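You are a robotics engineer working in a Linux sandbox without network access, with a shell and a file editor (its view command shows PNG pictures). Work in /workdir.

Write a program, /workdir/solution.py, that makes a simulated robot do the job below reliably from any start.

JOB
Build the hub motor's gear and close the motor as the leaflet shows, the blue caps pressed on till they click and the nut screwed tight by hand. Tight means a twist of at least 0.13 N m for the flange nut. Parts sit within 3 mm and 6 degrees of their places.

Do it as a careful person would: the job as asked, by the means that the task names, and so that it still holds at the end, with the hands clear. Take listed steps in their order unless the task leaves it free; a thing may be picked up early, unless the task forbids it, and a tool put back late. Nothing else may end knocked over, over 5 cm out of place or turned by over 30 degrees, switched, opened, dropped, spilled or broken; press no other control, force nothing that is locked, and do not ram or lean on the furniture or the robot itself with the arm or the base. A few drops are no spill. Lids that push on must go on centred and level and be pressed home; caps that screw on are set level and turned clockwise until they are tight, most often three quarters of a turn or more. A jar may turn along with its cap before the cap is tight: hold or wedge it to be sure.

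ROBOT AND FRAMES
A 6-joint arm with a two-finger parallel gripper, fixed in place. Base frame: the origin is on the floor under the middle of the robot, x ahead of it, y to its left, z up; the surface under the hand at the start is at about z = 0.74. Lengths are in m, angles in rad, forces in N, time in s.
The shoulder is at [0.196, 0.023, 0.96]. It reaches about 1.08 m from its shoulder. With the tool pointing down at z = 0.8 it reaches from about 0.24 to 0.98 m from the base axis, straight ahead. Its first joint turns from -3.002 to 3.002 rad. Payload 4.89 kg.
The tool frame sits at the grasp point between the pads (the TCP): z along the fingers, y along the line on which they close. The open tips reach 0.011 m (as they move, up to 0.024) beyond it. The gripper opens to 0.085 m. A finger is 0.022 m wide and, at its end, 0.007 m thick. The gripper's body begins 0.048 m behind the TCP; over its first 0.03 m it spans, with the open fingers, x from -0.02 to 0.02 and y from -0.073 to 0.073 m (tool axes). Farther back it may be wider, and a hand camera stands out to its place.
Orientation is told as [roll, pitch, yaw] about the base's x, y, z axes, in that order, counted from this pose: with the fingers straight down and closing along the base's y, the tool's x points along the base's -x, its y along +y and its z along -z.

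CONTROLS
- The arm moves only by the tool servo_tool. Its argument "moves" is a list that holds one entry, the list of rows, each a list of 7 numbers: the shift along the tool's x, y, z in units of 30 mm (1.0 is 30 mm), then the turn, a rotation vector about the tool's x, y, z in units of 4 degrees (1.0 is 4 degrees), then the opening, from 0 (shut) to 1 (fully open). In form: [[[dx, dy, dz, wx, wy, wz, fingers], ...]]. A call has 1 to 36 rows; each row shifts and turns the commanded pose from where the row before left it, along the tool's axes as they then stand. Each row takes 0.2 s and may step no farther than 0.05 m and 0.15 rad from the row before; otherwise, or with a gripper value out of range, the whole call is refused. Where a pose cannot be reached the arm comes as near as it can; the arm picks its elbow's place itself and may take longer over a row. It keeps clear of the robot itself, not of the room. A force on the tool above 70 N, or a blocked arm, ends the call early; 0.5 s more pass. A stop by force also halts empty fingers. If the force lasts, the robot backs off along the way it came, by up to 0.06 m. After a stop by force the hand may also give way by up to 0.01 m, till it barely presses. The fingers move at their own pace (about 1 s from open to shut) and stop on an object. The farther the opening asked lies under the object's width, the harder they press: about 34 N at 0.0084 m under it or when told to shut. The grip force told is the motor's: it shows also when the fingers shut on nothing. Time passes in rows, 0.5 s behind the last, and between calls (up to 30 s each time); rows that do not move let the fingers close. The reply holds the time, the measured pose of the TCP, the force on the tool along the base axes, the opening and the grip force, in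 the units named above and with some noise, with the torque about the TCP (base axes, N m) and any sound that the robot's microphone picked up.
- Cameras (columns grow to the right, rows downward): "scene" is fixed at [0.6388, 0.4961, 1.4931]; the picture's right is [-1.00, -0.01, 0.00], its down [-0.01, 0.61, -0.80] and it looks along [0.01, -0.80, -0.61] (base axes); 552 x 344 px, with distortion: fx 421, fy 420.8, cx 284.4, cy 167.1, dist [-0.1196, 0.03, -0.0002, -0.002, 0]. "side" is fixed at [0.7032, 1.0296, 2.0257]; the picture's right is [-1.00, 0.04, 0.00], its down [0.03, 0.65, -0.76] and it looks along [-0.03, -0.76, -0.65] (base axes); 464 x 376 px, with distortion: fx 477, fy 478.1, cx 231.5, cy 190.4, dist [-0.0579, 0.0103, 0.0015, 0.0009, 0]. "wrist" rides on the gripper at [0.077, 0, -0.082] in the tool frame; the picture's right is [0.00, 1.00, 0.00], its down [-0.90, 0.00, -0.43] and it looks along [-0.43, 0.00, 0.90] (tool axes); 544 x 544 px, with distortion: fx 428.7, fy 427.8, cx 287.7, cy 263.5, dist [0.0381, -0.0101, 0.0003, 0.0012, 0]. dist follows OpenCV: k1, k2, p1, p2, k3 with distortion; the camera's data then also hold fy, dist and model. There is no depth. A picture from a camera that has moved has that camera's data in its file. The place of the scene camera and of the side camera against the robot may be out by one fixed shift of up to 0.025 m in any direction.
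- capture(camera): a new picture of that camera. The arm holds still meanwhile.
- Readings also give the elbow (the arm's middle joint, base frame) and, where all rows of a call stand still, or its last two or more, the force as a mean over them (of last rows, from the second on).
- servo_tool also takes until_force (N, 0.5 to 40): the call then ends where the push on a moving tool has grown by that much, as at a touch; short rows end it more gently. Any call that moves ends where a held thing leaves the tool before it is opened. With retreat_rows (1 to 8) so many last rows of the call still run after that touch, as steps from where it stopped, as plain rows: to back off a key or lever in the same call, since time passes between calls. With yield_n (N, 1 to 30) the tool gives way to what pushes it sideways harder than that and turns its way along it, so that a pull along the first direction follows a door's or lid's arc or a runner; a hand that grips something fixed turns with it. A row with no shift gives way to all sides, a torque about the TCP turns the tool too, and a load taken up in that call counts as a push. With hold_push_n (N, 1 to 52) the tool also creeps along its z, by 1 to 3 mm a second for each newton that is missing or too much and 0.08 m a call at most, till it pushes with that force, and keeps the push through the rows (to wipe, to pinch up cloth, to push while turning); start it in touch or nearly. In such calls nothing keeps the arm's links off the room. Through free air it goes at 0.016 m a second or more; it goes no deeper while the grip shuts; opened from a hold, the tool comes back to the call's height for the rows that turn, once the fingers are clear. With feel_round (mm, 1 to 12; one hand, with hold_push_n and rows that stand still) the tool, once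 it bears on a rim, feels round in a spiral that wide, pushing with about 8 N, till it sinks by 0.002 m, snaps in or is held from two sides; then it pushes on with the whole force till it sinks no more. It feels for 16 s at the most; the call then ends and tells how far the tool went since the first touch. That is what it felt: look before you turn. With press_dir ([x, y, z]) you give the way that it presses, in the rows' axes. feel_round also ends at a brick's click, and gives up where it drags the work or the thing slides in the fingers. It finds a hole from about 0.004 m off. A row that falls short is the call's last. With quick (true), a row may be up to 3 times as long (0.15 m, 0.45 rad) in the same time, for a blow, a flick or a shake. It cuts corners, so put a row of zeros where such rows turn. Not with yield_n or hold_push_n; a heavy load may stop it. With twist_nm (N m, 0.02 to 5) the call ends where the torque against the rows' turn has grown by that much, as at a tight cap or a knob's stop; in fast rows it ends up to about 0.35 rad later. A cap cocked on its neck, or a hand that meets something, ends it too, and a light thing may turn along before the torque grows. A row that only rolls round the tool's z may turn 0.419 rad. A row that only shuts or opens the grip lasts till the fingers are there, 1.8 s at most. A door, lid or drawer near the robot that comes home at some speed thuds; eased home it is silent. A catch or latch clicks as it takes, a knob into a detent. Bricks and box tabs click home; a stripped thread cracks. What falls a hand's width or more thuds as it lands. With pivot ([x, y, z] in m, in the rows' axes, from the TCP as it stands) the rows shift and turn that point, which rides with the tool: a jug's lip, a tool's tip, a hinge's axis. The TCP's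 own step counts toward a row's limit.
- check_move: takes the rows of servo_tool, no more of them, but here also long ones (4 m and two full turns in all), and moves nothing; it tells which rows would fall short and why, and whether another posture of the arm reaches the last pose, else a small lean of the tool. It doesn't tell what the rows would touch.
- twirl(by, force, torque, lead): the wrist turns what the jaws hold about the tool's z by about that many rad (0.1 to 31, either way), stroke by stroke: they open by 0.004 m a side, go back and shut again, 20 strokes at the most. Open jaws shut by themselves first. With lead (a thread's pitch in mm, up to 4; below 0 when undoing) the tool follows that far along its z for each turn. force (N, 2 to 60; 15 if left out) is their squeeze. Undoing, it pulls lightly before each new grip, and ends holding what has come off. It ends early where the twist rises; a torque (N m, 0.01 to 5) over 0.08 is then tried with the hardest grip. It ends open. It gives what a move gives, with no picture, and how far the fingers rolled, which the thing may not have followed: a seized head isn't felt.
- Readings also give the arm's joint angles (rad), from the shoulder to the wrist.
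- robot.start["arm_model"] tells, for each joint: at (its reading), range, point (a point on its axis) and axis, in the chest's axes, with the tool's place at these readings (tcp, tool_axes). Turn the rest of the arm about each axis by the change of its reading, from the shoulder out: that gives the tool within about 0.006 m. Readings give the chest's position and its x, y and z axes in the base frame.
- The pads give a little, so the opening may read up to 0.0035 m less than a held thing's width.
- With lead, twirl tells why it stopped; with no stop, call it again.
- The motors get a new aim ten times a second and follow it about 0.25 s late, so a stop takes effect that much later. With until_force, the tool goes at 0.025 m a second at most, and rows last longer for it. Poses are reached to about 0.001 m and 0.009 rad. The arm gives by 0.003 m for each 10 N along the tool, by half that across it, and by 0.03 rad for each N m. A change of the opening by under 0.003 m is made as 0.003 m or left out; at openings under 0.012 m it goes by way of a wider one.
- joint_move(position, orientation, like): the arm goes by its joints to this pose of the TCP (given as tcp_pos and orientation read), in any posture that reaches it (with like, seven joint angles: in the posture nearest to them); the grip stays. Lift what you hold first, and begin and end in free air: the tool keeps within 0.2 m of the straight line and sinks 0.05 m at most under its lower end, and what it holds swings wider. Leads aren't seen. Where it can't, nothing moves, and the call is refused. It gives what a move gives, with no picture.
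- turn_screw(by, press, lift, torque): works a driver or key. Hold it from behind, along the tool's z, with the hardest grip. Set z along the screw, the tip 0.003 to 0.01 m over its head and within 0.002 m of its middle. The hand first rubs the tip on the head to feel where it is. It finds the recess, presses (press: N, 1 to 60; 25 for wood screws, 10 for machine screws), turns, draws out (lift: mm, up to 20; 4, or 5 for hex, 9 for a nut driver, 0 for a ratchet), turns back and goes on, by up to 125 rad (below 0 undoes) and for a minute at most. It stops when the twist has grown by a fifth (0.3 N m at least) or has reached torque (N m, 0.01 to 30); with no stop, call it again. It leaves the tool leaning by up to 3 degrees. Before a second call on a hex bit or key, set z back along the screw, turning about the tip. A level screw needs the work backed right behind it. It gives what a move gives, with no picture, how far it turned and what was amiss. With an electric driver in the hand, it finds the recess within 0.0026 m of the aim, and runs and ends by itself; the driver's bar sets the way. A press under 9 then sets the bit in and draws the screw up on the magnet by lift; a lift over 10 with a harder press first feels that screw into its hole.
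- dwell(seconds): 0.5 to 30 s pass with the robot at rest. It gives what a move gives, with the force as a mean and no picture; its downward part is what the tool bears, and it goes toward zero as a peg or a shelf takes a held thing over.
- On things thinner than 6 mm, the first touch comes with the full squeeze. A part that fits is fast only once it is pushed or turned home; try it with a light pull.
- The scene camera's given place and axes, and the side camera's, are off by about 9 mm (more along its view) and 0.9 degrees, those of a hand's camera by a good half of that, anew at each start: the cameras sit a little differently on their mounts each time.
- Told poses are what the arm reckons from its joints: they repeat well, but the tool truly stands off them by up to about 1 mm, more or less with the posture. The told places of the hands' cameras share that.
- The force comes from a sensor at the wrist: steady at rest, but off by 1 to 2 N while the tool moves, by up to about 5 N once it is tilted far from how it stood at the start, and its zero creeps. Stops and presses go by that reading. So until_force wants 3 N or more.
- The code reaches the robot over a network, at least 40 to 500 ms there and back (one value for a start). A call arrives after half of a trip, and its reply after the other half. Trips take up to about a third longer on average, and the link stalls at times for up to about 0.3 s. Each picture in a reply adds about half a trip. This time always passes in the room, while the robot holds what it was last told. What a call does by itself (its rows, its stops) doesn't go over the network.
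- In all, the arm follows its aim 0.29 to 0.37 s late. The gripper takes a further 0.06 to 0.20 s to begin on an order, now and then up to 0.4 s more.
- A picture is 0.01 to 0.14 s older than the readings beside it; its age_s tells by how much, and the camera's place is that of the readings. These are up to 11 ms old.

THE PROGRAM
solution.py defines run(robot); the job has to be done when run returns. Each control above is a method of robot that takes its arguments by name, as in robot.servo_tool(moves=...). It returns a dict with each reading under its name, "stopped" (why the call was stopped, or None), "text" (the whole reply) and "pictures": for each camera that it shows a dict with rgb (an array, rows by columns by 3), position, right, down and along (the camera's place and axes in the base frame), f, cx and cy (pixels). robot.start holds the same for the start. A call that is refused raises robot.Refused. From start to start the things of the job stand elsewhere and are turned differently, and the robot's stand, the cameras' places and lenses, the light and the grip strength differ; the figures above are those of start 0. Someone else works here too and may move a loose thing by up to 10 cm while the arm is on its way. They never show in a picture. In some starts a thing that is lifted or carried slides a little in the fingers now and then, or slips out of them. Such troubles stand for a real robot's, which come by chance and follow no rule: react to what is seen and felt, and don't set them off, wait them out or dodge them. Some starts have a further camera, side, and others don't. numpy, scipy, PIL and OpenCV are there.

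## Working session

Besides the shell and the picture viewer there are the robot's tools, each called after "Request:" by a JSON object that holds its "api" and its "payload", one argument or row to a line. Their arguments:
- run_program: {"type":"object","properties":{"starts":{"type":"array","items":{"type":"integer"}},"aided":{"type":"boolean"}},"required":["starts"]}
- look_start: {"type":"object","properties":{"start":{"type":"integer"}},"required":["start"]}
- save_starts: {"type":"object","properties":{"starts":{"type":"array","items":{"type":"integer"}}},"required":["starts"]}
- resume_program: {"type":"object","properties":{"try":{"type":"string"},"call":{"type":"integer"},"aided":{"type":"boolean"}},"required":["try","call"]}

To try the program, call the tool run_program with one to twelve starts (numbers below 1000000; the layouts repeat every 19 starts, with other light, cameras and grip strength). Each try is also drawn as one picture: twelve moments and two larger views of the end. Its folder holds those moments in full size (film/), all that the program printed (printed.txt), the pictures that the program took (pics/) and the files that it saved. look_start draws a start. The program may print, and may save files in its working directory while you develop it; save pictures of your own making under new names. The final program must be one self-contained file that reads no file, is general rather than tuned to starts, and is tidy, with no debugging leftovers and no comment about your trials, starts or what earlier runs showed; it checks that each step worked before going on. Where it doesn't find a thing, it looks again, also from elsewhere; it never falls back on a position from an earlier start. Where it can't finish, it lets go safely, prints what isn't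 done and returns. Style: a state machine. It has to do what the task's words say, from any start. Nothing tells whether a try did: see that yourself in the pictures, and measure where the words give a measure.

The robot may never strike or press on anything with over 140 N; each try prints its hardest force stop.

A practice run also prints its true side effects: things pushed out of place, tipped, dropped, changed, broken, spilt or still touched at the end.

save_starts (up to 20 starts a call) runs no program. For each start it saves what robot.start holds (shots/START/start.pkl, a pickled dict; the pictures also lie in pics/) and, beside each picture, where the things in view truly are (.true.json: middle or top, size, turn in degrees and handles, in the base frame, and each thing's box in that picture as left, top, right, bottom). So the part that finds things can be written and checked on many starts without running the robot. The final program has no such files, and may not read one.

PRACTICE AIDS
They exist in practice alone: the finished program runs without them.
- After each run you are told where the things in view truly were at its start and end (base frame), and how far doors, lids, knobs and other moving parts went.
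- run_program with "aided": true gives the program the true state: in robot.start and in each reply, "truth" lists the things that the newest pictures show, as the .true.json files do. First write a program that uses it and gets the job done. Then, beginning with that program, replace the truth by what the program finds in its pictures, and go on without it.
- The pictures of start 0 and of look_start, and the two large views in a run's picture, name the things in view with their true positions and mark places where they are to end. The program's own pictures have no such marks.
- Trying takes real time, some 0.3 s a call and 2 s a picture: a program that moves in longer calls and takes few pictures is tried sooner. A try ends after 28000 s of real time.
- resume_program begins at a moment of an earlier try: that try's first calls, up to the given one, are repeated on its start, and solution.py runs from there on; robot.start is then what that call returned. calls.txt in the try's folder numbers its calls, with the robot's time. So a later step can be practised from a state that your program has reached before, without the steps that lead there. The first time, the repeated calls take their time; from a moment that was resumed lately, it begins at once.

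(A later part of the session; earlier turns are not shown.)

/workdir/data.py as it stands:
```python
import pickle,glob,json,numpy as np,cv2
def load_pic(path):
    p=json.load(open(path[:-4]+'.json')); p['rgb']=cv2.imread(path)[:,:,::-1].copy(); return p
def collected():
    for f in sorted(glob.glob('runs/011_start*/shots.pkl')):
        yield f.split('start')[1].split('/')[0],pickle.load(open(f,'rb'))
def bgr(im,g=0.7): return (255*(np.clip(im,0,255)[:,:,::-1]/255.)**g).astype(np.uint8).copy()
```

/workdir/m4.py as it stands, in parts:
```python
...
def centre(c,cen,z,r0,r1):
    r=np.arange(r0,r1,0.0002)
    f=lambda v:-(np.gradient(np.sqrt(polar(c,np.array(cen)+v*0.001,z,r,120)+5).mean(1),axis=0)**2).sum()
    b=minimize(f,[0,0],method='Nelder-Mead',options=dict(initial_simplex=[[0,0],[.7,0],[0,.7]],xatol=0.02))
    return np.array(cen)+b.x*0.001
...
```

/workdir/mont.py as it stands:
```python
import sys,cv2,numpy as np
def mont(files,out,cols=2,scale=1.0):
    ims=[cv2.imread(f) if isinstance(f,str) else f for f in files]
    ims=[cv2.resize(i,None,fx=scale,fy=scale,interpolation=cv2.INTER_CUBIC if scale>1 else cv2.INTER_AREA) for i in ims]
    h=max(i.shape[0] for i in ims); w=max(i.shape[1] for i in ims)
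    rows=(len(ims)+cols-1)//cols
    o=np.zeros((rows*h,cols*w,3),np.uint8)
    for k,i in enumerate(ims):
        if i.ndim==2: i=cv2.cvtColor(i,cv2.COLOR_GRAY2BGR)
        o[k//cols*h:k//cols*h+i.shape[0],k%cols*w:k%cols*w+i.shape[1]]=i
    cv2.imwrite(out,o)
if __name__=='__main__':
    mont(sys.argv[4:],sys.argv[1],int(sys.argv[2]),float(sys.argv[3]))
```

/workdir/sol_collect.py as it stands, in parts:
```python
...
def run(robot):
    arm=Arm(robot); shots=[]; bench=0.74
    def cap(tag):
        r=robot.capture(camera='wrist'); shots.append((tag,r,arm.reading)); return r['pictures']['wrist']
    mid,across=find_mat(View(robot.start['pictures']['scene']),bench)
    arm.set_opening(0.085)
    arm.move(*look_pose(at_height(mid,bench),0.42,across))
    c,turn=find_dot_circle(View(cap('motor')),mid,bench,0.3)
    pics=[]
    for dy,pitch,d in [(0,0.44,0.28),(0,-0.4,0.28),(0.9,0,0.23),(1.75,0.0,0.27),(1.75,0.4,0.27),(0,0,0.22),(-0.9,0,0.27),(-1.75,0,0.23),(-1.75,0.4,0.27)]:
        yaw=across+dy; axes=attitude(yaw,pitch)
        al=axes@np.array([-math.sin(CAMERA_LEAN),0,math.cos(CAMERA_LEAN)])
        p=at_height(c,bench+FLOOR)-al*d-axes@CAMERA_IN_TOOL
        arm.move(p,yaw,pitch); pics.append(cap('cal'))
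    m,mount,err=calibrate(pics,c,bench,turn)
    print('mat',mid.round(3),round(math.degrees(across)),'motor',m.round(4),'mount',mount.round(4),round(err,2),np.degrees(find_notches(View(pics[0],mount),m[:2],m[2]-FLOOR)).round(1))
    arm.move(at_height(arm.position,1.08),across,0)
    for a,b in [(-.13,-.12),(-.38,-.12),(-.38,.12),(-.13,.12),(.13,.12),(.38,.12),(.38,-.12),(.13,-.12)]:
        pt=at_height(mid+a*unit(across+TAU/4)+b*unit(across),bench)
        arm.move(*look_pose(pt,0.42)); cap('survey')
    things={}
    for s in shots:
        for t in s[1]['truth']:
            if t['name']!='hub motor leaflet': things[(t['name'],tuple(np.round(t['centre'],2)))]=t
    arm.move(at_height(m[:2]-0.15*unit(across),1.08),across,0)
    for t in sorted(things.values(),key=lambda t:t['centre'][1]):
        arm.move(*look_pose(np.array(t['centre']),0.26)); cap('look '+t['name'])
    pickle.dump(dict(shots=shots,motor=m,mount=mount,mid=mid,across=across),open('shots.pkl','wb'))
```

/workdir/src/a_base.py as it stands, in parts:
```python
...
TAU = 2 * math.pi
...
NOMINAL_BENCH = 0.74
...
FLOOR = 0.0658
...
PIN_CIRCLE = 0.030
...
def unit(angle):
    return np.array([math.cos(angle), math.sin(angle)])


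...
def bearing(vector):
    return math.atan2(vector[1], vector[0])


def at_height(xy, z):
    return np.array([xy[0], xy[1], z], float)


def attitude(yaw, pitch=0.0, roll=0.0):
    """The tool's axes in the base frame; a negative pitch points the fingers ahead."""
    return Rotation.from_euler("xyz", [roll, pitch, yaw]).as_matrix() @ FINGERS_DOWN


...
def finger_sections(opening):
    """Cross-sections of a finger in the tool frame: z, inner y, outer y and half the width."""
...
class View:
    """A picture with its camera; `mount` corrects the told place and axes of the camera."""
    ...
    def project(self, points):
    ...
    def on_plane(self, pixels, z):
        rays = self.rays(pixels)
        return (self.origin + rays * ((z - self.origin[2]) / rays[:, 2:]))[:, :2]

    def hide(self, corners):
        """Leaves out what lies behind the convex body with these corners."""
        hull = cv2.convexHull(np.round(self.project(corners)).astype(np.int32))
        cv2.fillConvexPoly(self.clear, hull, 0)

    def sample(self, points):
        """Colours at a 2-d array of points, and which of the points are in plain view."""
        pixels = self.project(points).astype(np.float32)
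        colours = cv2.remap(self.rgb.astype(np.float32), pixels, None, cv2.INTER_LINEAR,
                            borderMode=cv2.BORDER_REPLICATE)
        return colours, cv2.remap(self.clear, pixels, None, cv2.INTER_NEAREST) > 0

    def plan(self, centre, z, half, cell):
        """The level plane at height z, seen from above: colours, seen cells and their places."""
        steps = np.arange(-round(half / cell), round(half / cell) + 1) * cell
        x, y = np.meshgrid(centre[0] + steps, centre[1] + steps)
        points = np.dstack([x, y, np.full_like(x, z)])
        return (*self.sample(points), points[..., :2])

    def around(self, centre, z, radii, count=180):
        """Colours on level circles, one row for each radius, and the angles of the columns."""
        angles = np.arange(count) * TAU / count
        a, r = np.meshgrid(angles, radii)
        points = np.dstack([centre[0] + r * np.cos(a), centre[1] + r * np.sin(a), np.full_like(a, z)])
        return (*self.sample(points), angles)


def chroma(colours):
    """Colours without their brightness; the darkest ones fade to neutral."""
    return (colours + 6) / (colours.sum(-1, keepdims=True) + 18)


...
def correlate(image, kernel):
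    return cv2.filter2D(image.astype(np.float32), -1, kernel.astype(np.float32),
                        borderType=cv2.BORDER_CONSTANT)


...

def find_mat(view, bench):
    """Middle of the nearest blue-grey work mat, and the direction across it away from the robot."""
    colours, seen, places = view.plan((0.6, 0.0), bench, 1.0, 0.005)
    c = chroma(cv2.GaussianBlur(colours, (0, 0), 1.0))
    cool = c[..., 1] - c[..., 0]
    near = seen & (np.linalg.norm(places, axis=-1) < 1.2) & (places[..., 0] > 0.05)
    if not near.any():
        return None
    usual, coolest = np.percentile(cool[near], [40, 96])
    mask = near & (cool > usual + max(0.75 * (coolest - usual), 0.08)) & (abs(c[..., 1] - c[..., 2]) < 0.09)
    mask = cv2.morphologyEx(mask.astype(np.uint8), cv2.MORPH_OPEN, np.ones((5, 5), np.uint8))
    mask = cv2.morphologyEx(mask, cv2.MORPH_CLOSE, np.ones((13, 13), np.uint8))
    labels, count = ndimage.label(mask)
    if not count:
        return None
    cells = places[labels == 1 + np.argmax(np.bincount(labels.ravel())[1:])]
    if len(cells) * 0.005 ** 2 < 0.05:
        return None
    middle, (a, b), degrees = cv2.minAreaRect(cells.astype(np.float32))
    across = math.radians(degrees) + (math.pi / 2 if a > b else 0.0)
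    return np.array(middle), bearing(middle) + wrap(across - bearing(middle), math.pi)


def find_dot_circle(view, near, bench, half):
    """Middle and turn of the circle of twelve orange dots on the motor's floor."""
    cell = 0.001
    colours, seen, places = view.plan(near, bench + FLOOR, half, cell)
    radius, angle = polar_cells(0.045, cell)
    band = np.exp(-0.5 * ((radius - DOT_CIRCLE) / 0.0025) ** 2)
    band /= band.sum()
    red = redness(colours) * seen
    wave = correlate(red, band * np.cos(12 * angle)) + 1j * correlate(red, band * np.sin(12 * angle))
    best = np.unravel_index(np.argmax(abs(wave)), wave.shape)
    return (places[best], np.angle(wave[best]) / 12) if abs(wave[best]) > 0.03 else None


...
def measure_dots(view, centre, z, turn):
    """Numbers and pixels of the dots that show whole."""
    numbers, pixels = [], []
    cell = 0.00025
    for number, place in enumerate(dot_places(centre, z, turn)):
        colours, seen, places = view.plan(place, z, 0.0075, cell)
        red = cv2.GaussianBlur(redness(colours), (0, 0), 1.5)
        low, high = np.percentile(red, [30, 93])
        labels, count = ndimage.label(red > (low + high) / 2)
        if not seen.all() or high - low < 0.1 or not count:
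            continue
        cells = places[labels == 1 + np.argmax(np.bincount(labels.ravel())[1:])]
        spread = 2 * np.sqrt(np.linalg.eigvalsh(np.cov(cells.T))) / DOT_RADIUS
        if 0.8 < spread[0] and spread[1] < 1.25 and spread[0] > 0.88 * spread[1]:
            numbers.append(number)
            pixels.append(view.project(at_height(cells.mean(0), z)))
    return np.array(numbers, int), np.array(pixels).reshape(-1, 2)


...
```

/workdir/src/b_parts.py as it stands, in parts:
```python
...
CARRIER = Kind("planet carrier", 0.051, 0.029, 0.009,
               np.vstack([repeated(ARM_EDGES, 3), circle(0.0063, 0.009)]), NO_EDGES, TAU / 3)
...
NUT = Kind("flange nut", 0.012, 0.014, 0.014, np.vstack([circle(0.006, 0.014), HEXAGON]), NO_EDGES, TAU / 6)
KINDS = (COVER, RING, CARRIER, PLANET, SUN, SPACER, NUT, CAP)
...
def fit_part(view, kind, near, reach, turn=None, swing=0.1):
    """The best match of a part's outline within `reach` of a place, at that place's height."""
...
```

```bash
cd /workdir; cat > t8.py <<'E'
exec(open('src/a_base.py').read()); exec(open('src/b_parts.py').read())
from data import *
from mont import mont
from scipy.signal import find_peaks
np.set_printoptions(precision=2,suppress=True,linewidth=150)
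prof={}; avg={}
for s,d in collected():
    b=d['motor'][2]-FLOOR; errs=[]
    for k in KINDS:
        for sh in [x for x in d['shots'] if x[0]=='look '+k.name]:
            v=View(sh[1]['pictures']['wrist'],d['mount'])
            ts=[t for t in sh[1]['truth'] if t['name']==k.name]
            t=min(ts,key=lambda t:np.linalg.norm(v.project(np.array(t['centre']))-[288,190]))
            f=fit_part(v,k,at_height(t['centre'],b),0.011 if k is CARRIER else 0.004)
            if k is not CARRIER: errs.append((f.place[:2]-t['centre'][:2])*1000)
            for z in set(k.edges[:,2]):
                rad=np.arange(0.001,k.radius+0.004,0.0001)
                c=np.sqrt(v.around(f.place,b+z,rad,120)[0]+4)
                g=np.linalg.norm(np.gradient(ndimage.gaussian_filter1d(c,2,axis=0),axis=0),axis=-1).mean(1)
                prof.setdefault((k.name,z),[]).append(g)
                if k in (CARRIER,NUT):
                    st=np.linspace(-1,1,441)*(k.radius*1.1); x,y=np.meshgrid(st,st); cc,ss=unit(f.turn)
                    avg.setdefault((k.name,z),[]).append(v.sample(np.dstack([f.place[0]+cc*x-ss*y,f.place[1]+ss*x+cc*y,np.full_like(x,b+z)]))[0])
    errs=np.array(errs); print(s,'bench %.4f'%b,errs.mean(0),errs.std(0))
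for k,p in prof.items():
    g=np.mean(p,0); pk=find_peaks(g,prominence=0.015)[0]; print(k,[(round(1+0.1*i,1),round(float(g[i]),2)) for i in pk])
ims=[]
for k,a in avg.items():
    m=np.mean(a,0); ims.append(bgr(m*1.5))
    if k==('planet carrier',0.009):
        l=m.sum(-1); sc=0.051*1.1/220*1000
        for col in (220+int(22/sc),220+int(43/sc)):
            g=abs(np.gradient(l[:,col-6:col+6].mean(1))); print('arm',[round((i-220)*sc,1) for i in find_peaks(g,prominence=2)[0]])
        g=abs(np.gradient(l[205:235].mean(0))); print('len',[round((i-220)*sc,1) for i in find_peaks(g,prominence=2)[0]])
    if k==('planet carrier',0.029):
        l=m.sum(-1); g=abs(np.gradient(l[217:224].mean(0))); print('pin',[round((i-220)*sc,1) for i in find_peaks(g,prominence=2)[0]])
mont(ims,'v/a.png',3,1)
E
python3 t8.py
```

```text
20 bench 0.7398 [-0.65 -0.9 ] [0.39 0.25]
22 bench 0.7397 [0.58 0.32] [0.23 0.27]
24 bench 0.7403 [ 0.67 -0.38] [0.31 0.31]
28 bench 0.7394 [-1.19 -0.08] [0.27 0.22]
29 bench 0.7394 [0.06 0.85] [0.31 0.3 ]
31 bench 0.7402 [ 0.35 -0.63] [0.29 0.36]
32 bench 0.7391 [-1.21  0.7 ] [0.55 0.39]
33 bench 0.7405 [ 0.32 -0.31] [0.26 0.51]
34 bench 0.7397 [ 0.44 -1.82] [0.6  0.33]
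35 bench 0.7402 [-1.01  0.32] [0.41 0.29]
37 bench 0.7400 [-0.88 -0.31] [0.31 0.3 ]
('motor cover', np.float64(0.027)) [(np.float64(1.9), 0.37), (np.float64(10.8), 0.36), (np.float64(15.0), 0.14), (np.float64(17.4), 0.14), (np.float64(19.7), 0.17), (np.float64(39.9), 1.05), (np.float64(43.5), 1.02), (np.float64(56.2), 0.21), (np.float64(60.7), 0.2)]
('motor cover', np.float64(0.045)) [(np.float64(6.0), 1.06), (np.float64(14.2), 0.83), (np.float64(18.4), 0.1), (np.float64(23.9), 0.05), (np.float64(32.8), 0.22), (np.float64(36.3), 0.31), (np.float64(41.4), 0.32), (np.float64(44.7), 0.23), (np.float64(50.2), 0.1), (np.float64(56.8), 0.11), (np.float64(61.3), 0.08)]
('ring gear', np.float64(0.013)) [(np.float64(41.5), 0.07), (np.float64(46.4), 0.47), (np.float64(48.4), 0.43), (np.float64(56.1), 0.8)]
('planet carrier', np.float64(0.029)) [(np.float64(1.4), 0.13), (np.float64(10.0), 0.07), (np.float64(19.6), 0.05), (np.float64(26.2), 0.07), (np.float64(33.2), 0.06)]
('planet carrier', np.float64(0.009)) [(np.float64(6.3), 0.23), (np.float64(15.6), 0.08), (np.float64(50.2), 0.05)]
('planet gear', np.float64(0.012)) [(np.float64(4.0), 0.87), (np.float64(6.2), 0.69), (np.float64(9.0), 0.64), (np.float64(10.8), 0.51), (np.float64(16.4), 0.37), (np.float64(18.5), 0.45)]
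('sun gear', np.float64(0.022)) [(np.float64(6.1), 0.82), (np.float64(9.9), 0.35), (np.float64(13.2), 0.16)]
('axle spacer', np.float64(0.012)) [(np.float64(6.1), 0.53), (np.float64(11.1), 0.3)]
('flange nut', np.float64(0.014)) [(np.float64(6.0), 1.02), (np.float64(10.0), 0.5), (np.float64(14.6), 0.18)]
('pin cap', np.float64(0.0105)) [(np.float64(7.3), 0.26)]Traceback (most recent call last):
  File "/workdir/t8.py", line 36, in <module>
    l=m.sum(-1); g=abs(np.gradient(l[217:224].mean(0))); print('pin',[round((i-220)*sc,1) for i in find_peaks(g,prominence=2)[0]])
                                                                                    ^^
NameError: name 'sc' is not defined. Did you mean: 's'?
```

```bash
cd /workdir; sed -i 's/^ims=\[\]/ims=[]; sc=0.051*1.1\/220*1000/' t8.py; python3 t8.py | tail -4 | sed 's/np.float64//g'
```

```text
pin [(-22.2), (-8.9), (-2.0), (1.3), (25.8), (27.8), (33.4), (41.8), (43.9)]
arm [(-41.8), (-10.5), (-9.2), (9.4), (10.7), (43.6)]
arm [(-10.2), (-9.2), (9.4), (10.7), (45.4)]
len [(-16.6), (-15.3), (-5.6), (6.4), (33.7), (36.2), (50.2)]
```

View /workdir/v/a.png

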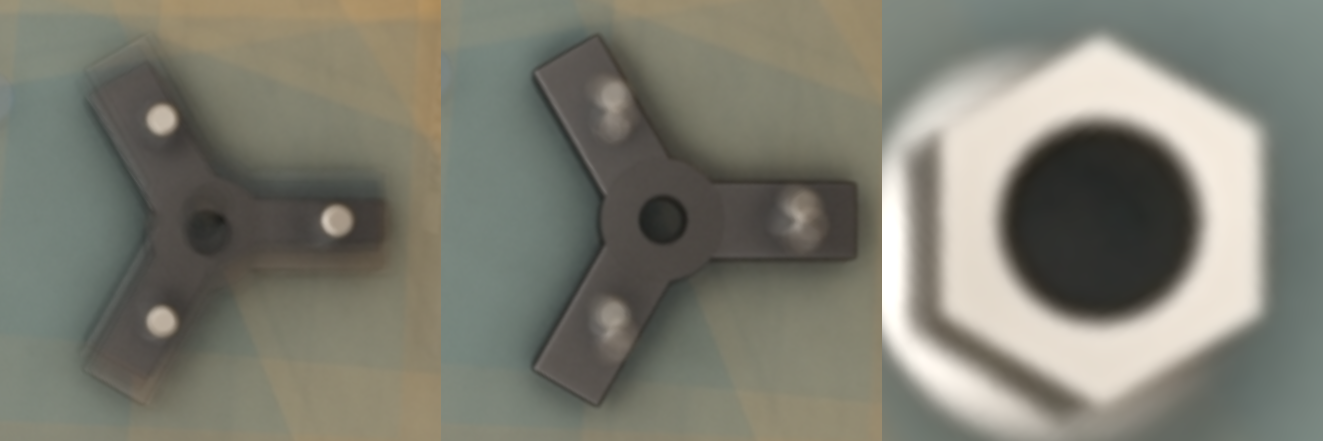

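```bash
cd /workdir; cat > src/b_parts.py <<'E'


# ---------------------------------------------------------------- the parts

def circle(radius, z, wall=0.0):
    """Edge points of a level circle: x, y, z, direction of the normal, depth of the wall below."""
    angles = np.linspace(0, TAU, int(np.clip(radius * 5000, 24, 120)), endpoint=False)
    return np.array([[*(radius * unit(angle)), z, angle, wall] for angle in angles])


def straight(start, end, z, count, wall=0.0):
    normal = bearing(np.subtract(end, start)) - TAU / 4
    return np.array([[*point, z, normal, wall] for point in np.linspace(start, end, count)])


def turned(edges, turn):
    c, s = unit(turn)
    return np.c_[edges[:, :2] @ np.array([[c, s], [-s, c]]), edges[:, 2:] + [0, turn, 0]]


def repeated(times, *edges):
    return np.vstack([turned(np.vstack(edges), k * TAU / times) for k in range(times)])


def is_red(colour):
    return colour[0] > 1.9 * max(colour[1], colour[2])


def is_blue(colour):
    return colour[2] > 1.45 * colour[1] and colour[2] > 2.0 * colour[0]


def is_brass(colour):
    return colour[0] > 2.6 * colour[2] and 0.5 < colour[1] / colour[0] < 0.9


def is_grey(colour):
    return colour.max() < 1.7 * colour.min()


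def outshines(bright, dark, factor):
    return bright.sum() > factor * dark.sum()


@dataclass(frozen=True, eq=False)
class Kind:
    """A kind of part: its size and how it looks from above."""
    name: str
    radius: float
    height: float
    face: float             # height of the face that shows best
    edges: np.ndarray
    coloured: callable      # judges a function that gives the colour at a radius of that face
    period: float = 0.0     # the turn after which the outline repeats; 0 if it is round


CARRIER = Kind("planet carrier", 0.051, 0.029, 0.009,
               np.vstack([circle(0.0063, 0.009),
                          repeated(3, straight((0.016, -0.01), (0.049, -0.01), 0.009, 14, 0.009),
                                   straight((0.05, -0.008), (0.05, 0.008), 0.009, 7, 0.009),
                                   straight((0.049, 0.01), (0.016, 0.01), 0.009, 14, 0.009),
                                   circle(0.0036, 0.029) + [PIN_CIRCLE, 0, 0, 0, 0])]),
               lambda at: is_grey(at(0.011)), TAU / 3)
SUN = Kind("sun gear", 0.0135, 0.022, 0.022, np.vstack([circle(0.0061, 0.022), circle(0.0099, 0.022)]),
           lambda at: is_brass(at(0.008)))
PLANET = Kind("planet gear", 0.0185, 0.012, 0.012,
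              np.vstack([circle(0.004, 0.012), circle(0.0062, 0.012), circle(0.0092, 0.012)]),
              lambda at: at(0.0076)[0] > 1.3 * at(0.0076)[1] and outshines(at(0.0135), at(0.0076), 1.5))
CAP = Kind("pin cap", 0.0075, 0.0105, 0.0105, circle(0.0073, 0.0105, 0.0105),
           lambda at: is_blue(at(0.004)))
RING = Kind("ring gear", 0.056, 0.013, 0.013, circle(0.0561, 0.013),
            lambda at: is_grey(at(0.052)) and outshines(at(0.052), at(0.046), 1.2))
COVER = Kind("motor cover", 0.061, 0.045, 0.027,
             np.vstack([circle(0.0399, 0.027), circle(0.0435, 0.027), circle(0.006, 0.045), circle(0.0142, 0.045)]),
             lambda at: outshines(at(0.0417), at(0.034), 1.6) and outshines(at(0.0417), at(0.05), 1.6))
SPACER = Kind("axle spacer", 0.011, 0.012, 0.012, np.vstack([circle(0.0061, 0.012), circle(0.011, 0.012, 0.012)]),
              lambda at: is_red(at(0.0075)) and is_red(at(0.0098)))
NUT = Kind("flange nut", 0.012, 0.014, 0.014,
           np.vstack([circle(0.006, 0.014), repeated(6, straight((0.0095, -0.0045), (0.0095, 0.0045), 0.014, 8))]),
           lambda at: is_grey(at(0.0078)) and outshines(at(0.0078), at(0.003), 1.6), TAU / 6)
KINDS = (COVER, RING, CARRIER, PLANET, SUN, SPACER, NUT, CAP)


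@dataclass
class Sighting:
    kind: Kind
    place: np.ndarray       # the middle of the part's foot
    turn: float
    score: float


def edge_field(view, centre, z, half, cell):
    """Edges in a level plane: the angle is twice that of the normal, the size is 0 to 1."""
    colours, seen, places = view.plan(centre, z, half, cell)
    pixel = np.linalg.norm(view.origin - at_height(centre, z)) / view.focal[0]
    blur = max(0.9 * pixel / cell, 0.6)
    down, right = np.gradient(cv2.GaussianBlur(np.sqrt(colours + 4), (0, 0), blur), axis=(0, 1))
    slopes = (right + 1j * down) * blur
    return (slopes ** 2).sum(-1) / ((abs(slopes) ** 2).sum(-1) + 0.36) * seen, places


def outline(kind, turn, camera):
    """The edges that a camera sees, moved along its rays into the plane of the part's face."""
    edges = turned(kind.edges, turn)
    facing = np.cos(edges[:, 3] - bearing(camera)) > 0
    z = (edges[:, 2] - facing * edges[:, 4])[:, None]
    return edges[:, :2] + (kind.face - z) / (camera[2] - z) * (camera[:2] - edges[:, :2]), edges[:, 3]


def fit_part(view, kind, near, reach, turn=None, swing=0.1):
    """The best match of a part's outline within `reach` of a place, at that place's height."""
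    cell = 0.0005 if kind.radius > 0.03 else 0.00025
    edges, places = edge_field(view, near, near[2] + kind.face, kind.radius + reach + 0.012, cell)

    def scores(shifts, angle):
        points, normals = outline(kind, angle, view.origin - near - [*shifts.mean(0), 0])
        cells = ((near[:2] + shifts[:, None] + points - places[0, 0]) / cell).T[::-1]
        return (ndimage.map_coordinates(edges, cells, order=1).T * np.exp(-2j * normals)).real.mean(1)

    if not kind.period:
        turn, swing = 0.0, 0.0
    elif turn is None:
        turn, swing = 0.0, kind.period / 2
    shift, count = np.zeros(2), 2 * math.ceil(reach / (2.5 * cell)) + 1
    turn_count = 2 * math.ceil(swing * kind.radius / (4 * cell)) + 1
    for _ in range(3):
        steps = np.linspace(-reach, reach, count)
        shifts = shift + np.stack(np.meshgrid(steps, steps), -1).reshape(-1, 2)
        angles = turn + np.linspace(-swing, swing, turn_count)
        table = np.array([scores(shifts, angle) for angle in angles])
        i, j = np.unravel_index(np.argmax(table), table.shape)
        shift, turn = shifts[j], angles[i]
        reach, swing = 2 * reach / (count - 1), 2 * swing / max(turn_count - 1, 1)
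        count, turn_count = 7, min(turn_count, 7)
    return Sighting(kind, near + [*shift, 0], float(turn), float(table[i, j]))


def has_its_colours(view, sighting):
    def colour_at(radius):
        colours, seen, _ = view.around(sighting.place, sighting.place[2] + sighting.kind.face, [radius], 48)
        return np.median(colours[seen], 0) + 1 if seen.any() else np.full(3, np.nan)

    return bool(sighting.kind.coloured(colour_at))


def find_parts(view, kind, centre, half, least=0.4):
    """All parts of a kind that stand at the height of `centre` and within `half` of it."""
    cell = 0.0015 if kind.radius > 0.03 else 0.001
    edges, places = edge_field(view, centre, centre[2] + kind.face, half + kind.radius, cell)
    size = round(kind.radius / cell) + 1
    turns = np.arange(0, kind.period, 2 * cell / kind.radius) if kind.period else [0.0]
    scores = []
    for turn in turns:
        points = turned(kind.edges[kind.edges[:, 2] == kind.face], turn)
        columns, rows = np.round(points[:, :2] / cell).astype(int).T + size
        kernel = np.zeros((2 * size + 1, 2 * size + 1), complex)
        np.add.at(kernel, (rows, columns), np.exp(2j * points[:, 3]) / len(points))
        scores.append(correlate(edges.real, kernel.real) + correlate(edges.imag, kernel.imag))
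    best, which = np.max(scores, 0), np.argmax(scores, 0)
    peaks = (best == ndimage.maximum_filter(best, size)) & (best > 0.4 * least)
    rough = [Sighting(kind, at_height(place, centre[2]), turns[k], score)
             for place, k, score in zip(places[peaks], which[peaks], best[peaks])]
    rough = sorted((s for s in rough if has_its_colours(view, s)), key=lambda s: -s.score)
    found = []
    for guess in rough[:8]:
        part = fit_part(view, kind, guess.place, 0.003, guess.turn)
        if (part.score > least and has_its_colours(view, part)
                and all(distance(part.place, other.place) > 1.7 * kind.radius for other in found)):
            found.append(part)
    return found


def find_leaflet(view, motor, across):
    """Middle of the leaflet's foot and the direction in which it leans, or None."""
    cell = 0.002
    depth, side = np.meshgrid(np.arange(0.1, 0.5, cell), np.arange(-0.42, 0.42, cell))
    places = motor[:2] + depth[..., None] * unit(across) + side[..., None] * unit(across + TAU / 4)
    colours, seen = view.sample(np.dstack([places, np.full_like(depth, motor[2])]))
    white = cv2.GaussianBlur(colours, (0, 0), 1.0).min(-1)
    if seen.sum() < 5000:
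        return None
    paper = seen & (white > 0.75 * np.percentile(white[seen], 93))
    labels, count = ndimage.label(cv2.morphologyEx(paper.astype(np.uint8), cv2.MORPH_CLOSE, np.ones((3, 3))))
    if not count:
        return None
    sheet = labels == 1 + np.argmax(np.bincount(labels.ravel())[1:])
    hull = cv2.convexHull(places[sheet].astype(np.float32))
    corners = cv2.approxPolyDP(hull, 0.004, True)[:, 0].astype(float)
    sides = [(a, b) for a, b in zip(corners, np.roll(corners, -1, 0))
             if (b - a) @ unit(across - TAU / 4) > 0.8 * distance(a, b) > 0.12]
    if not sides:
        return None
    a, b = max(sides, key=lambda ends: distance(*ends))
    return a, b
E
python3 - <<'E'
s=open('/workdir/src/a_base.py').read()
s=s.replace('''def at_height(xy, z):''','''def distance(a, b):
    """Between two places, as seen from above."""
    return math.hypot(a[0] - b[0], a[1] - b[1])


def at_height(xy, z):''')
open('/workdir/src/a_base.py','w').write(s)
E
cat > tl.py <<'E'
exec(open('src/a_base.py').read()); exec(open('src/b_parts.py').read())
from data import *
from mont import mont
import time,pickle
np.set_printoptions(precision=2,suppress=True,linewidth=150)
def hview(sh,mount):
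    v=View(sh[1]['pictures']['wrist'],mount); r=sh[2]; ro,pi,ya=r['orientation']; A=attitude(ya,pi,ro); p=np.array(r['tcp_pos'])
    S=finger_sections(r['gripper_width'])[:6]
    for sg in (-1,1):
        for a,b in zip(S,S[1:]):
            v.hide(p+np.array([[x*q[3],sg*y,q[0]] for q in (a,b) for x in (-1,1) for y in q[1:3]])@A.T)
    return v
E
cat > t9.py <<'E'
from tl import *
good={};bad={}
for s,d in collected():
    b=d['motor'][2]-FLOOR; t0=time.time()
    T={(t['name'],tuple(t['centre'])):t for sh in d['shots'] for t in sh[1]['truth'] if 'leaf' not in t['name']}
    best={k:0 for k in T}
    for i,sh in enumerate(d['shots']):
        if sh[0]!='survey': continue
        v=hview(sh,d['mount']); c=at_height(v.on_plane([[288,200]],b)[0],b)
        for k in KINDS:
            for f in find_parts(v,k,c,0.28,0.3):
                m=[key for key in T if key[0]==k.name and distance(key[1],f.place)<(0.012 if k is CARRIER else 0.005)]
                if m: best[m[0]]=max(best[m[0]],f.score)
                else:
                    o=min(T,key=lambda key:distance(key[1],f.place))
                    q=f.place[:2]-d['motor'][:2]
                    bad.setdefault(k.name,[]).append((round(f.score,2),s,i,round(q@unit(d['across']),2),round(q@unit(d['across']+TAU/4),2),o[0] if distance(o[1],f.place)<0.07 else ''))
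    for key,sc in best.items(): good.setdefault(key[0],[]).append((round(sc,2),s))
    print(s,len(T),round(time.time()-t0),end=' | ')
print()
for k in good: print(k,'LOW',sorted(good[k])[:4],'BAD',len(bad.get(k,[])),str(sorted(bad.get(k,[]))[::-1][:6]).replace('np.float64',''))
E
python3 t9.py
```

```text
20 14 17 | 22 13 19 | 24 14 18 | 28 12 20 | 29 14 18 | 31 14 20 | 32 12 18 | 33 14 18 | 34 14 18 | 35 13 18 | 37 14 18 | 
planet carrier LOW [(0.59, '20'), (0.6, '33'), (0.61, '34'), (0.62, '28')] BAD 0 []
sun gear LOW [(0.77, '34'), (0.78, '32'), (0.78, '33'), (0.8, '20')] BAD 2 [(0.42, '35', 10, (0.03), (0.14), 'sun gear'), (0.35, '29', 13, (0.19), (0.15), 'planet carrier')]
planet gear LOW [(0.87, '37'), (0.93, '31'), (0.94, '22'), (0.94, '28')] BAD 12 [(0.52, '28', 13, (0.41), (-0.25), ''), (0.52, '22', 13, (0.43), (-0.11), ''), (0.51, '31', 13, (0.38), (-0.23), ''), (0.51, '29', 13, (0.43), (-0.05), ''), (0.5, '24', 12, (0.35), (-0.23), ''), (0.49, '33', 13, (0.43), (-0.18), '')]
ring gear LOW [(0.88, '20'), (0.88, '28'), (0.9, '33'), (0.92, '34')] BAD 3 [(0.33, '33', 13, (0.35), (-0.2), ''), (0.32, '24', 10, (0.27), (-0.06), ''), (0.31, '28', 14, (0.33), (-0.02), '')]
motor cover LOW [(0.96, '34'), (0.97, '20'), (0.97, '31'), (0.97, '33')] BAD 0 []
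axle spacer LOW [(0.83, '20'), (0.86, '24'), (0.86, '29'), (0.86, '32')] BAD 10 [(0.76, '24', 12, (0.42), (-0.29), ''), (0.74, '29', 13, (0.5), (-0.11), ''), (0.73, '22', 13, (0.43), (-0.11), ''), (0.72, '29', 13, (0.43), (-0.05), ''), (0.71, '37', 13, (0.41), (-0.17), ''), (0.71, '28', 13, (0.41), (-0.25), '')]
pin cap LOW [(0.66, '20'), (0.69, '20'), (0.7, '34'), (0.71, '37')] BAD 12 [(0.54, '33', 14, (0.38), (0.15), ''), (0.53, '22', 14, (0.4), (0.21), ''), (0.53, '20', 14, (0.48), (0.15), ''), (0.52, '37', 14, (0.49), (0.11), ''), (0.5, '37', 14, (0.41), (0.16), ''), (0.5, '32', 14, (0.38), (0.25), '')]
flange nut LOW [(0.91, '24'), (0.92, '34'), (0.94, '20'), (0.94, '31')] BAD 323 [(0.66, '35', 12, (0.51), (-0.35), ''), (0.65, '35', 14, (0.36), (0.11), ''), (0.65, '22', 14, (0.34), (0.2), ''), (0.64, '35', 14, (0.37), (0.14), ''), (0.63, '22', 14, (0.35), (0.23), ''), (0.61, '33', 14, (0.33), (0.16), '')]
shaft seal box LOW [(0, '20'), (0, '22'), (0, '24'), (0, '29')] BAD 0 []
gear grease box LOW [(0, '20'), (0, '24'), (0, '29'), (0, '31')] BAD 0 []
```

```bash
cd /workdir; python3 - <<'E'
s=open('/workdir/src/a_base.py').read()
old=s[s.index("    near = seen & (np.linalg.norm(places"):s.index("    mask = cv2.morphologyEx(mask.astype(np.uint8), cv2.MORPH_OPEN")]
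new='''    near = seen & (np.linalg.norm(places, axis=-1) < 1.2) & (places[..., 0] > 0.05)
    if not near.any():
        return None
    muted = near & (abs(c[..., 1] - c[..., 2]) < 0.09) & (cool < 0.13) & (colours.sum(-1) > 90)
    if muted.sum() < 2000:
        return None
    coolest = np.sort(cool[muted])[-2000]
    mask = muted & (cool > coolest - 0.03)
'''
s=s.replace(old,new)
open('/workdir/src/a_base.py','w').write(s)
E
cat > t10.py <<'E'
from tl import *
import glob
for s,d in collected():
    b=d['motor'][2]-FLOOR; m=at_height(d['motor'],b)
    T={t['name']:t for sh in d['shots'] for t in sh[1]['truth']}
    L=T['hub motor leaflet']; n=unit(math.radians(L['yaw']+90)); tt=unit(math.radians(L['yaw']))
    o=[]
    for i in (13,14):
        r=find_leaflet(hview(d['shots'][i],d['mount']),m,d['across'])
        o.append(None if r is None else np.array([[(p-L['centre'][:2])@n,(p-L['centre'][:2])@tt] for p in r]).ravel().round(3).tolist())
    print(s,o,[(np.array([(np.array(t['centre'][:2])-m[:2])@unit(d['across']+a) for a in (0,TAU/4)]),t['size']) for k,t in T.items() if 'box' in k][:1])
for f in sorted(glob.glob('runs/011_start*/pics/000_scene.png'))+[f'shots/{s}/pics/000_scene.png' for s in range(19)]:
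    o=[]
    for g in (f,f.replace('scene','side')):
        try: p=load_pic(g)
        except Exception: continue
        r=find_mat(View(p),0.74); o.append(None if r is None else (*r[0].round(2).tolist(),round(math.degrees(r[1]))))
    print(f.split('/')[1][-2:],o,end=' ; ')
E
python3 t10.py
```

```text
20 [[-0.094, -0.156, -0.089, 0.21], [-0.092, -0.209, -0.09, 0.128]] [(array([0.44, 0.36]), [0.09, 0.06, 0.075])]
22 [[-0.093, -0.142, -0.087, 0.207], [-0.092, -0.211, -0.088, 0.104]] [(array([0.44, 0.37]), [0.09, 0.06, 0.075])]
24 [[-0.092, -0.208, -0.089, 0.213], [-0.092, -0.206, -0.092, -0.051]] [(array([0.44, 0.36]), [0.09, 0.06, 0.075])]
28 [[-0.095, -0.153, -0.091, 0.209], [-0.094, -0.208, -0.092, 0.054]] []
29 [[-0.094, -0.135, -0.09, 0.206], [-0.094, -0.211, -0.09, 0.194]] [(array([0.44, 0.37]), [0.09, 0.06, 0.075])]
31 [[-0.09, -0.204, -0.088, 0.211], [-0.091, -0.208, -0.091, 0.101]] [(array([0.45, 0.36]), [0.09, 0.06, 0.075])]
32 [[-0.09, -0.168, -0.09, 0.21], [-0.093, -0.209, -0.095, 0.142]] []
33 [[-0.091, -0.2, -0.09, 0.209], [-0.089, -0.21, -0.091, 0.102]] [(array([0.43, 0.37]), [0.09, 0.06, 0.075])]
34 [[-0.093, -0.208, -0.088, 0.21], [-0.089, -0.205, -0.087, -0.049]] [(array([0.44, 0.37]), [0.09, 0.06, 0.075])]
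35 [[-0.093, -0.209, -0.09, 0.212], [-0.093, -0.205, -0.092, 0.071]] [(array([0.45, 0.35]), [0.09, 0.06, 0.075])]
37 [[-0.091, -0.151, -0.087, 0.211], [-0.092, -0.209, -0.091, 0.139]] [(array([0.44, 0.37]), [0.09, 0.06, 0.075])]
20 [(0.58, -0.28, -45), (0.54, -0.29, -45)] ; 22 [(0.67, -0.14, -46), (0.68, -0.17, -45)] ; 24 [(0.61, -0.15, -45), (0.56, -0.22, -45)] ; 26 [None, (0.71, -0.26, -45)] ; 28 [(0.75, -0.25, -45), (0.74, -0.26, -45)] ; 29 [(0.64, -0.27, -46), (0.65, -0.26, -45)] ; 31 [(0.63, -0.29, -44), (0.22, -0.36, -23)] ; 32 [(0.68, -0.23, -45), (0.64, -0.24, -45)] ; 33 [(0.58, -0.17, -46), (0.57, -0.15, -45)] ; 34 [(0.54, -0.15, -45), (0.53, -0.19, -45)] ; 35 [(0.68, -0.31, -44), (0.65, -0.32, -44)] ; 37 [(0.54, -0.28, -45), (0.55, -0.28, -44)] ; 0 [(0.69, -0.29, -46), (0.69, -0.31, -45)] ; 1 [(0.59, -0.28, -46), (0.56, -0.3, -45)] ; 2 [(0.52, -0.23, -45), (0.54, -0.24, -45)] ; 3 [(0.64, -0.16, -44), (0.67, -0.17, -45)] ; 4 [(0.72, -0.25, -45), (0.73, -0.29, -46)] ; 5 [(0.58, -0.18, -46), (0.59, -0.18, -45)] ; 6 [(0.56, -0.24, -45), (0.6, -0.23, -45)] ; 7 [(0.68, -0.27, -44), (0.7, -0.28, -45)] ; 8 [(0.68, -0.22, -46), (0.67, -0.22, -45)] ; 9 [(0.75, -0.27, -44), (0.74, -0.24, -45)] ; 10 [(0.62, -0.28, -44), (0.59, -0.29, -45)] ; 11 [(0.65, -0.27, -45), (0.63, -0.28, -45)] ; 12 [(0.63, -0.29, -45), (0.62, -0.29, -45)] ; 13 [(0.68, -0.22, -45), (0.66, -0.23, -46)] ; 14 [(0.57, -0.11, -46), (0.56, -0.14, -45)] ; 15 [(0.55, -0.19, -45), (0.52, -0.19, -44)] ; 16 [(0.68, -0.33, -44), (0.67, -0.3, -44)] ; 17 [(0.66, -0.18, -45), (0.7, -0.15, -44)] ; 18 [(0.56, -0.28, -45), (0.55, -0.28, -45)] ; 
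```

```bash
cd /workdir; cat > t11.py <<'E'
from tl import *
ims=[]
for f in ('runs/011_start26/pics/000_scene.png','runs/011_start31/pics/000_side.png'):
    colours, seen, places = View(load_pic(f)).plan((0.6, 0.0), 0.74, 1.0, 0.005)
    c = chroma(cv2.GaussianBlur(colours, (0, 0), 1.0)); cool = c[..., 1] - c[..., 0]
    near = seen & (np.linalg.norm(places, axis=-1) < 1.2) & (places[..., 0] > 0.05)
    muted = near & (abs(c[..., 1] - c[..., 2]) < 0.09) & (cool < 0.13) & (colours.sum(-1) > 90)
    coolest = np.sort(cool[muted])[-2000]; print(coolest)
    ims+=[bgr(colours*near[...,None]),np.clip(128+cool*800,0,255).astype(np.uint8)*muted,(muted & (cool > coolest - 0.03)).astype(np.uint8)*255]
mont(ims,'v/a.png',3,0.8)
E
python3 t11.py
```

```text
0.09985608
0.10053453
```

View /workdir/v/a.png

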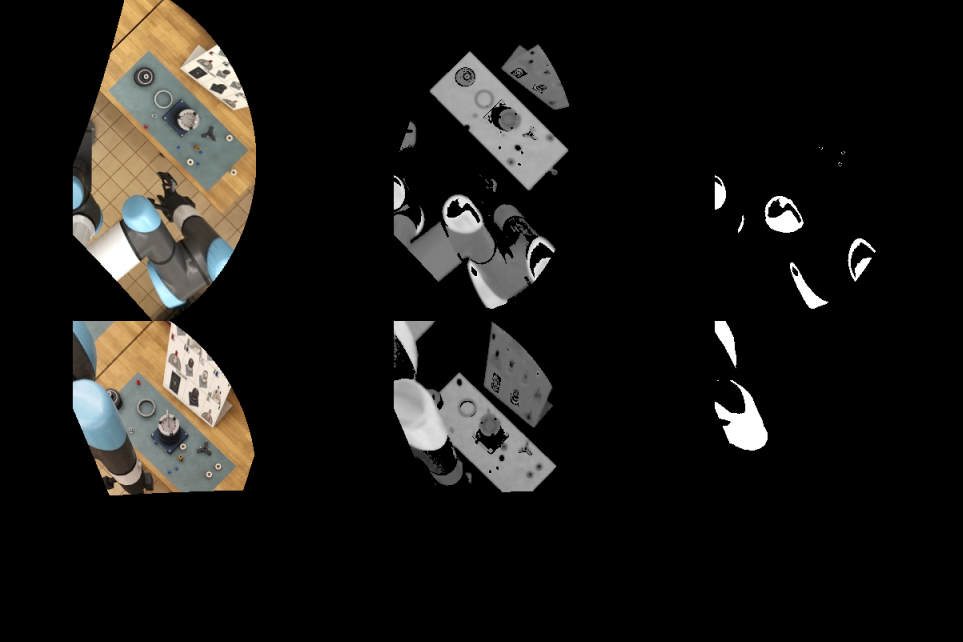

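```bash
cd /workdir; python3 - <<'E'
s=open('/workdir/src/a_base.py').read()
old=s[s.index("def find_mat("):s.index("def find_dot_circle(")]
new='''def largest_patch(mask):
    labels, count = ndimage.label(mask)
    return labels == 1 + np.argmax(np.bincount(labels.ravel())[1:]) if count else mask > 0


def find_mat(view):
    """Middle of the largest even, dull blue-green patch in front of the robot, or None."""
    cell = 0.005
    colours, seen, places = view.plan((0.6, 0.0), NOMINAL_BENCH, 1.0, cell)
    c = chroma(cv2.GaussianBlur(colours, (0, 0), 1.0))
    near = seen & (np.linalg.norm(places, axis=-1) < 1.2) & (places[..., 0] > 0.05)
    if not near.any():
        return None
    dull = near & (colours[..., 2] < 0.75 * np.percentile(colours[near], 98))
    bands = [dull & (abs(c[..., 1] - c[..., 0] - cool) < 0.016) for cool in np.arange(0.025, 0.11, 0.008)]
    mat = max((largest_patch(ndimage.binary_opening(band, np.ones((3, 3)))) for band in bands), key=np.sum)
    if mat.sum() * cell ** 2 < 0.05:
        return None
    return np.array(cv2.minAreaRect(places[mat].astype(np.float32))[0])


'''
s=s.replace(old,new)
s=s.replace('''        labels, count = ndimage.label(red > (low + high) / 2)
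        if not seen.all() or high - low < 0.1 or not count:
            continue
        cells = places[labels == 1 + np.argmax(np.bincount(labels.ravel())[1:])]
''','''        if not seen.all() or high - low < 0.1:
            continue
        cells = places[largest_patch(red > (low + high) / 2)]
''')
open('/workdir/src/a_base.py','w').write(s)
E
cat > t10.py <<'E'
from tl import *
import glob
for f in sorted(glob.glob('runs/011_start*/pics/000_scene.png'))+[f'shots/{s}/pics/000_scene.png' for s in range(19)]:
    o=[]
    for g in (f,f.replace('scene','side')):
        try: p=load_pic(g)
        except Exception: continue
        r=find_mat(View(p)); o.append(None if r is None else r.round(2).tolist())
    print(f.split('/')[1][-2:],o,end=' ; ')
E
python3 t10.py
```

```text
20 [[0.58, -0.28], [0.54, -0.29]] ; 22 [[0.67, -0.14], [0.68, -0.17]] ; 24 [[0.61, -0.15], [0.56, -0.22]] ; 26 [[0.71, -0.25], [0.71, -0.26]] ; 28 [[0.75, -0.25], [0.74, -0.26]] ; 29 [[0.64, -0.27], [0.65, -0.26]] ; 31 [[0.62, -0.29], [0.64, -0.26]] ; 32 [[0.68, -0.23], [0.63, -0.24]] ; 33 [[0.58, -0.17], [0.57, -0.15]] ; 34 [[0.54, -0.15], [0.53, -0.19]] ; 35 [[0.68, -0.31], [0.65, -0.32]] ; 37 [[0.54, -0.28], [0.55, -0.28]] ; 0 [[0.69, -0.29], [0.69, -0.31]] ; 1 [[0.59, -0.28], [0.56, -0.3]] ; 2 [[0.52, -0.23], [0.54, -0.24]] ; 3 [[0.64, -0.16], [0.67, -0.17]] ; 4 [[0.72, -0.25], [0.73, -0.28]] ; 5 [[0.58, -0.18], [0.59, -0.18]] ; 6 [[0.56, -0.24], [0.6, -0.23]] ; 7 [[0.68, -0.27], [0.7, -0.28]] ; 8 [[0.68, -0.22], [0.67, -0.22]] ; 9 [[0.75, -0.27], [0.73, -0.24]] ; 10 [[0.63, -0.28], [0.59, -0.29]] ; 11 [[0.65, -0.27], [0.63, -0.28]] ; 12 [[0.63, -0.29], [0.62, -0.29]] ; 13 [[0.68, -0.22], [0.66, -0.23]] ; 14 [[0.57, -0.11], [0.56, -0.14]] ; 15 [[0.54, -0.19], [0.51, -0.19]] ; 16 [[0.68, -0.33],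 [0.67, -0.3]] ; 17 [[0.66, -0.18], [0.7, -0.15]] ; 18 [[0.56, -0.28], [0.55, -0.28]] ; 
```

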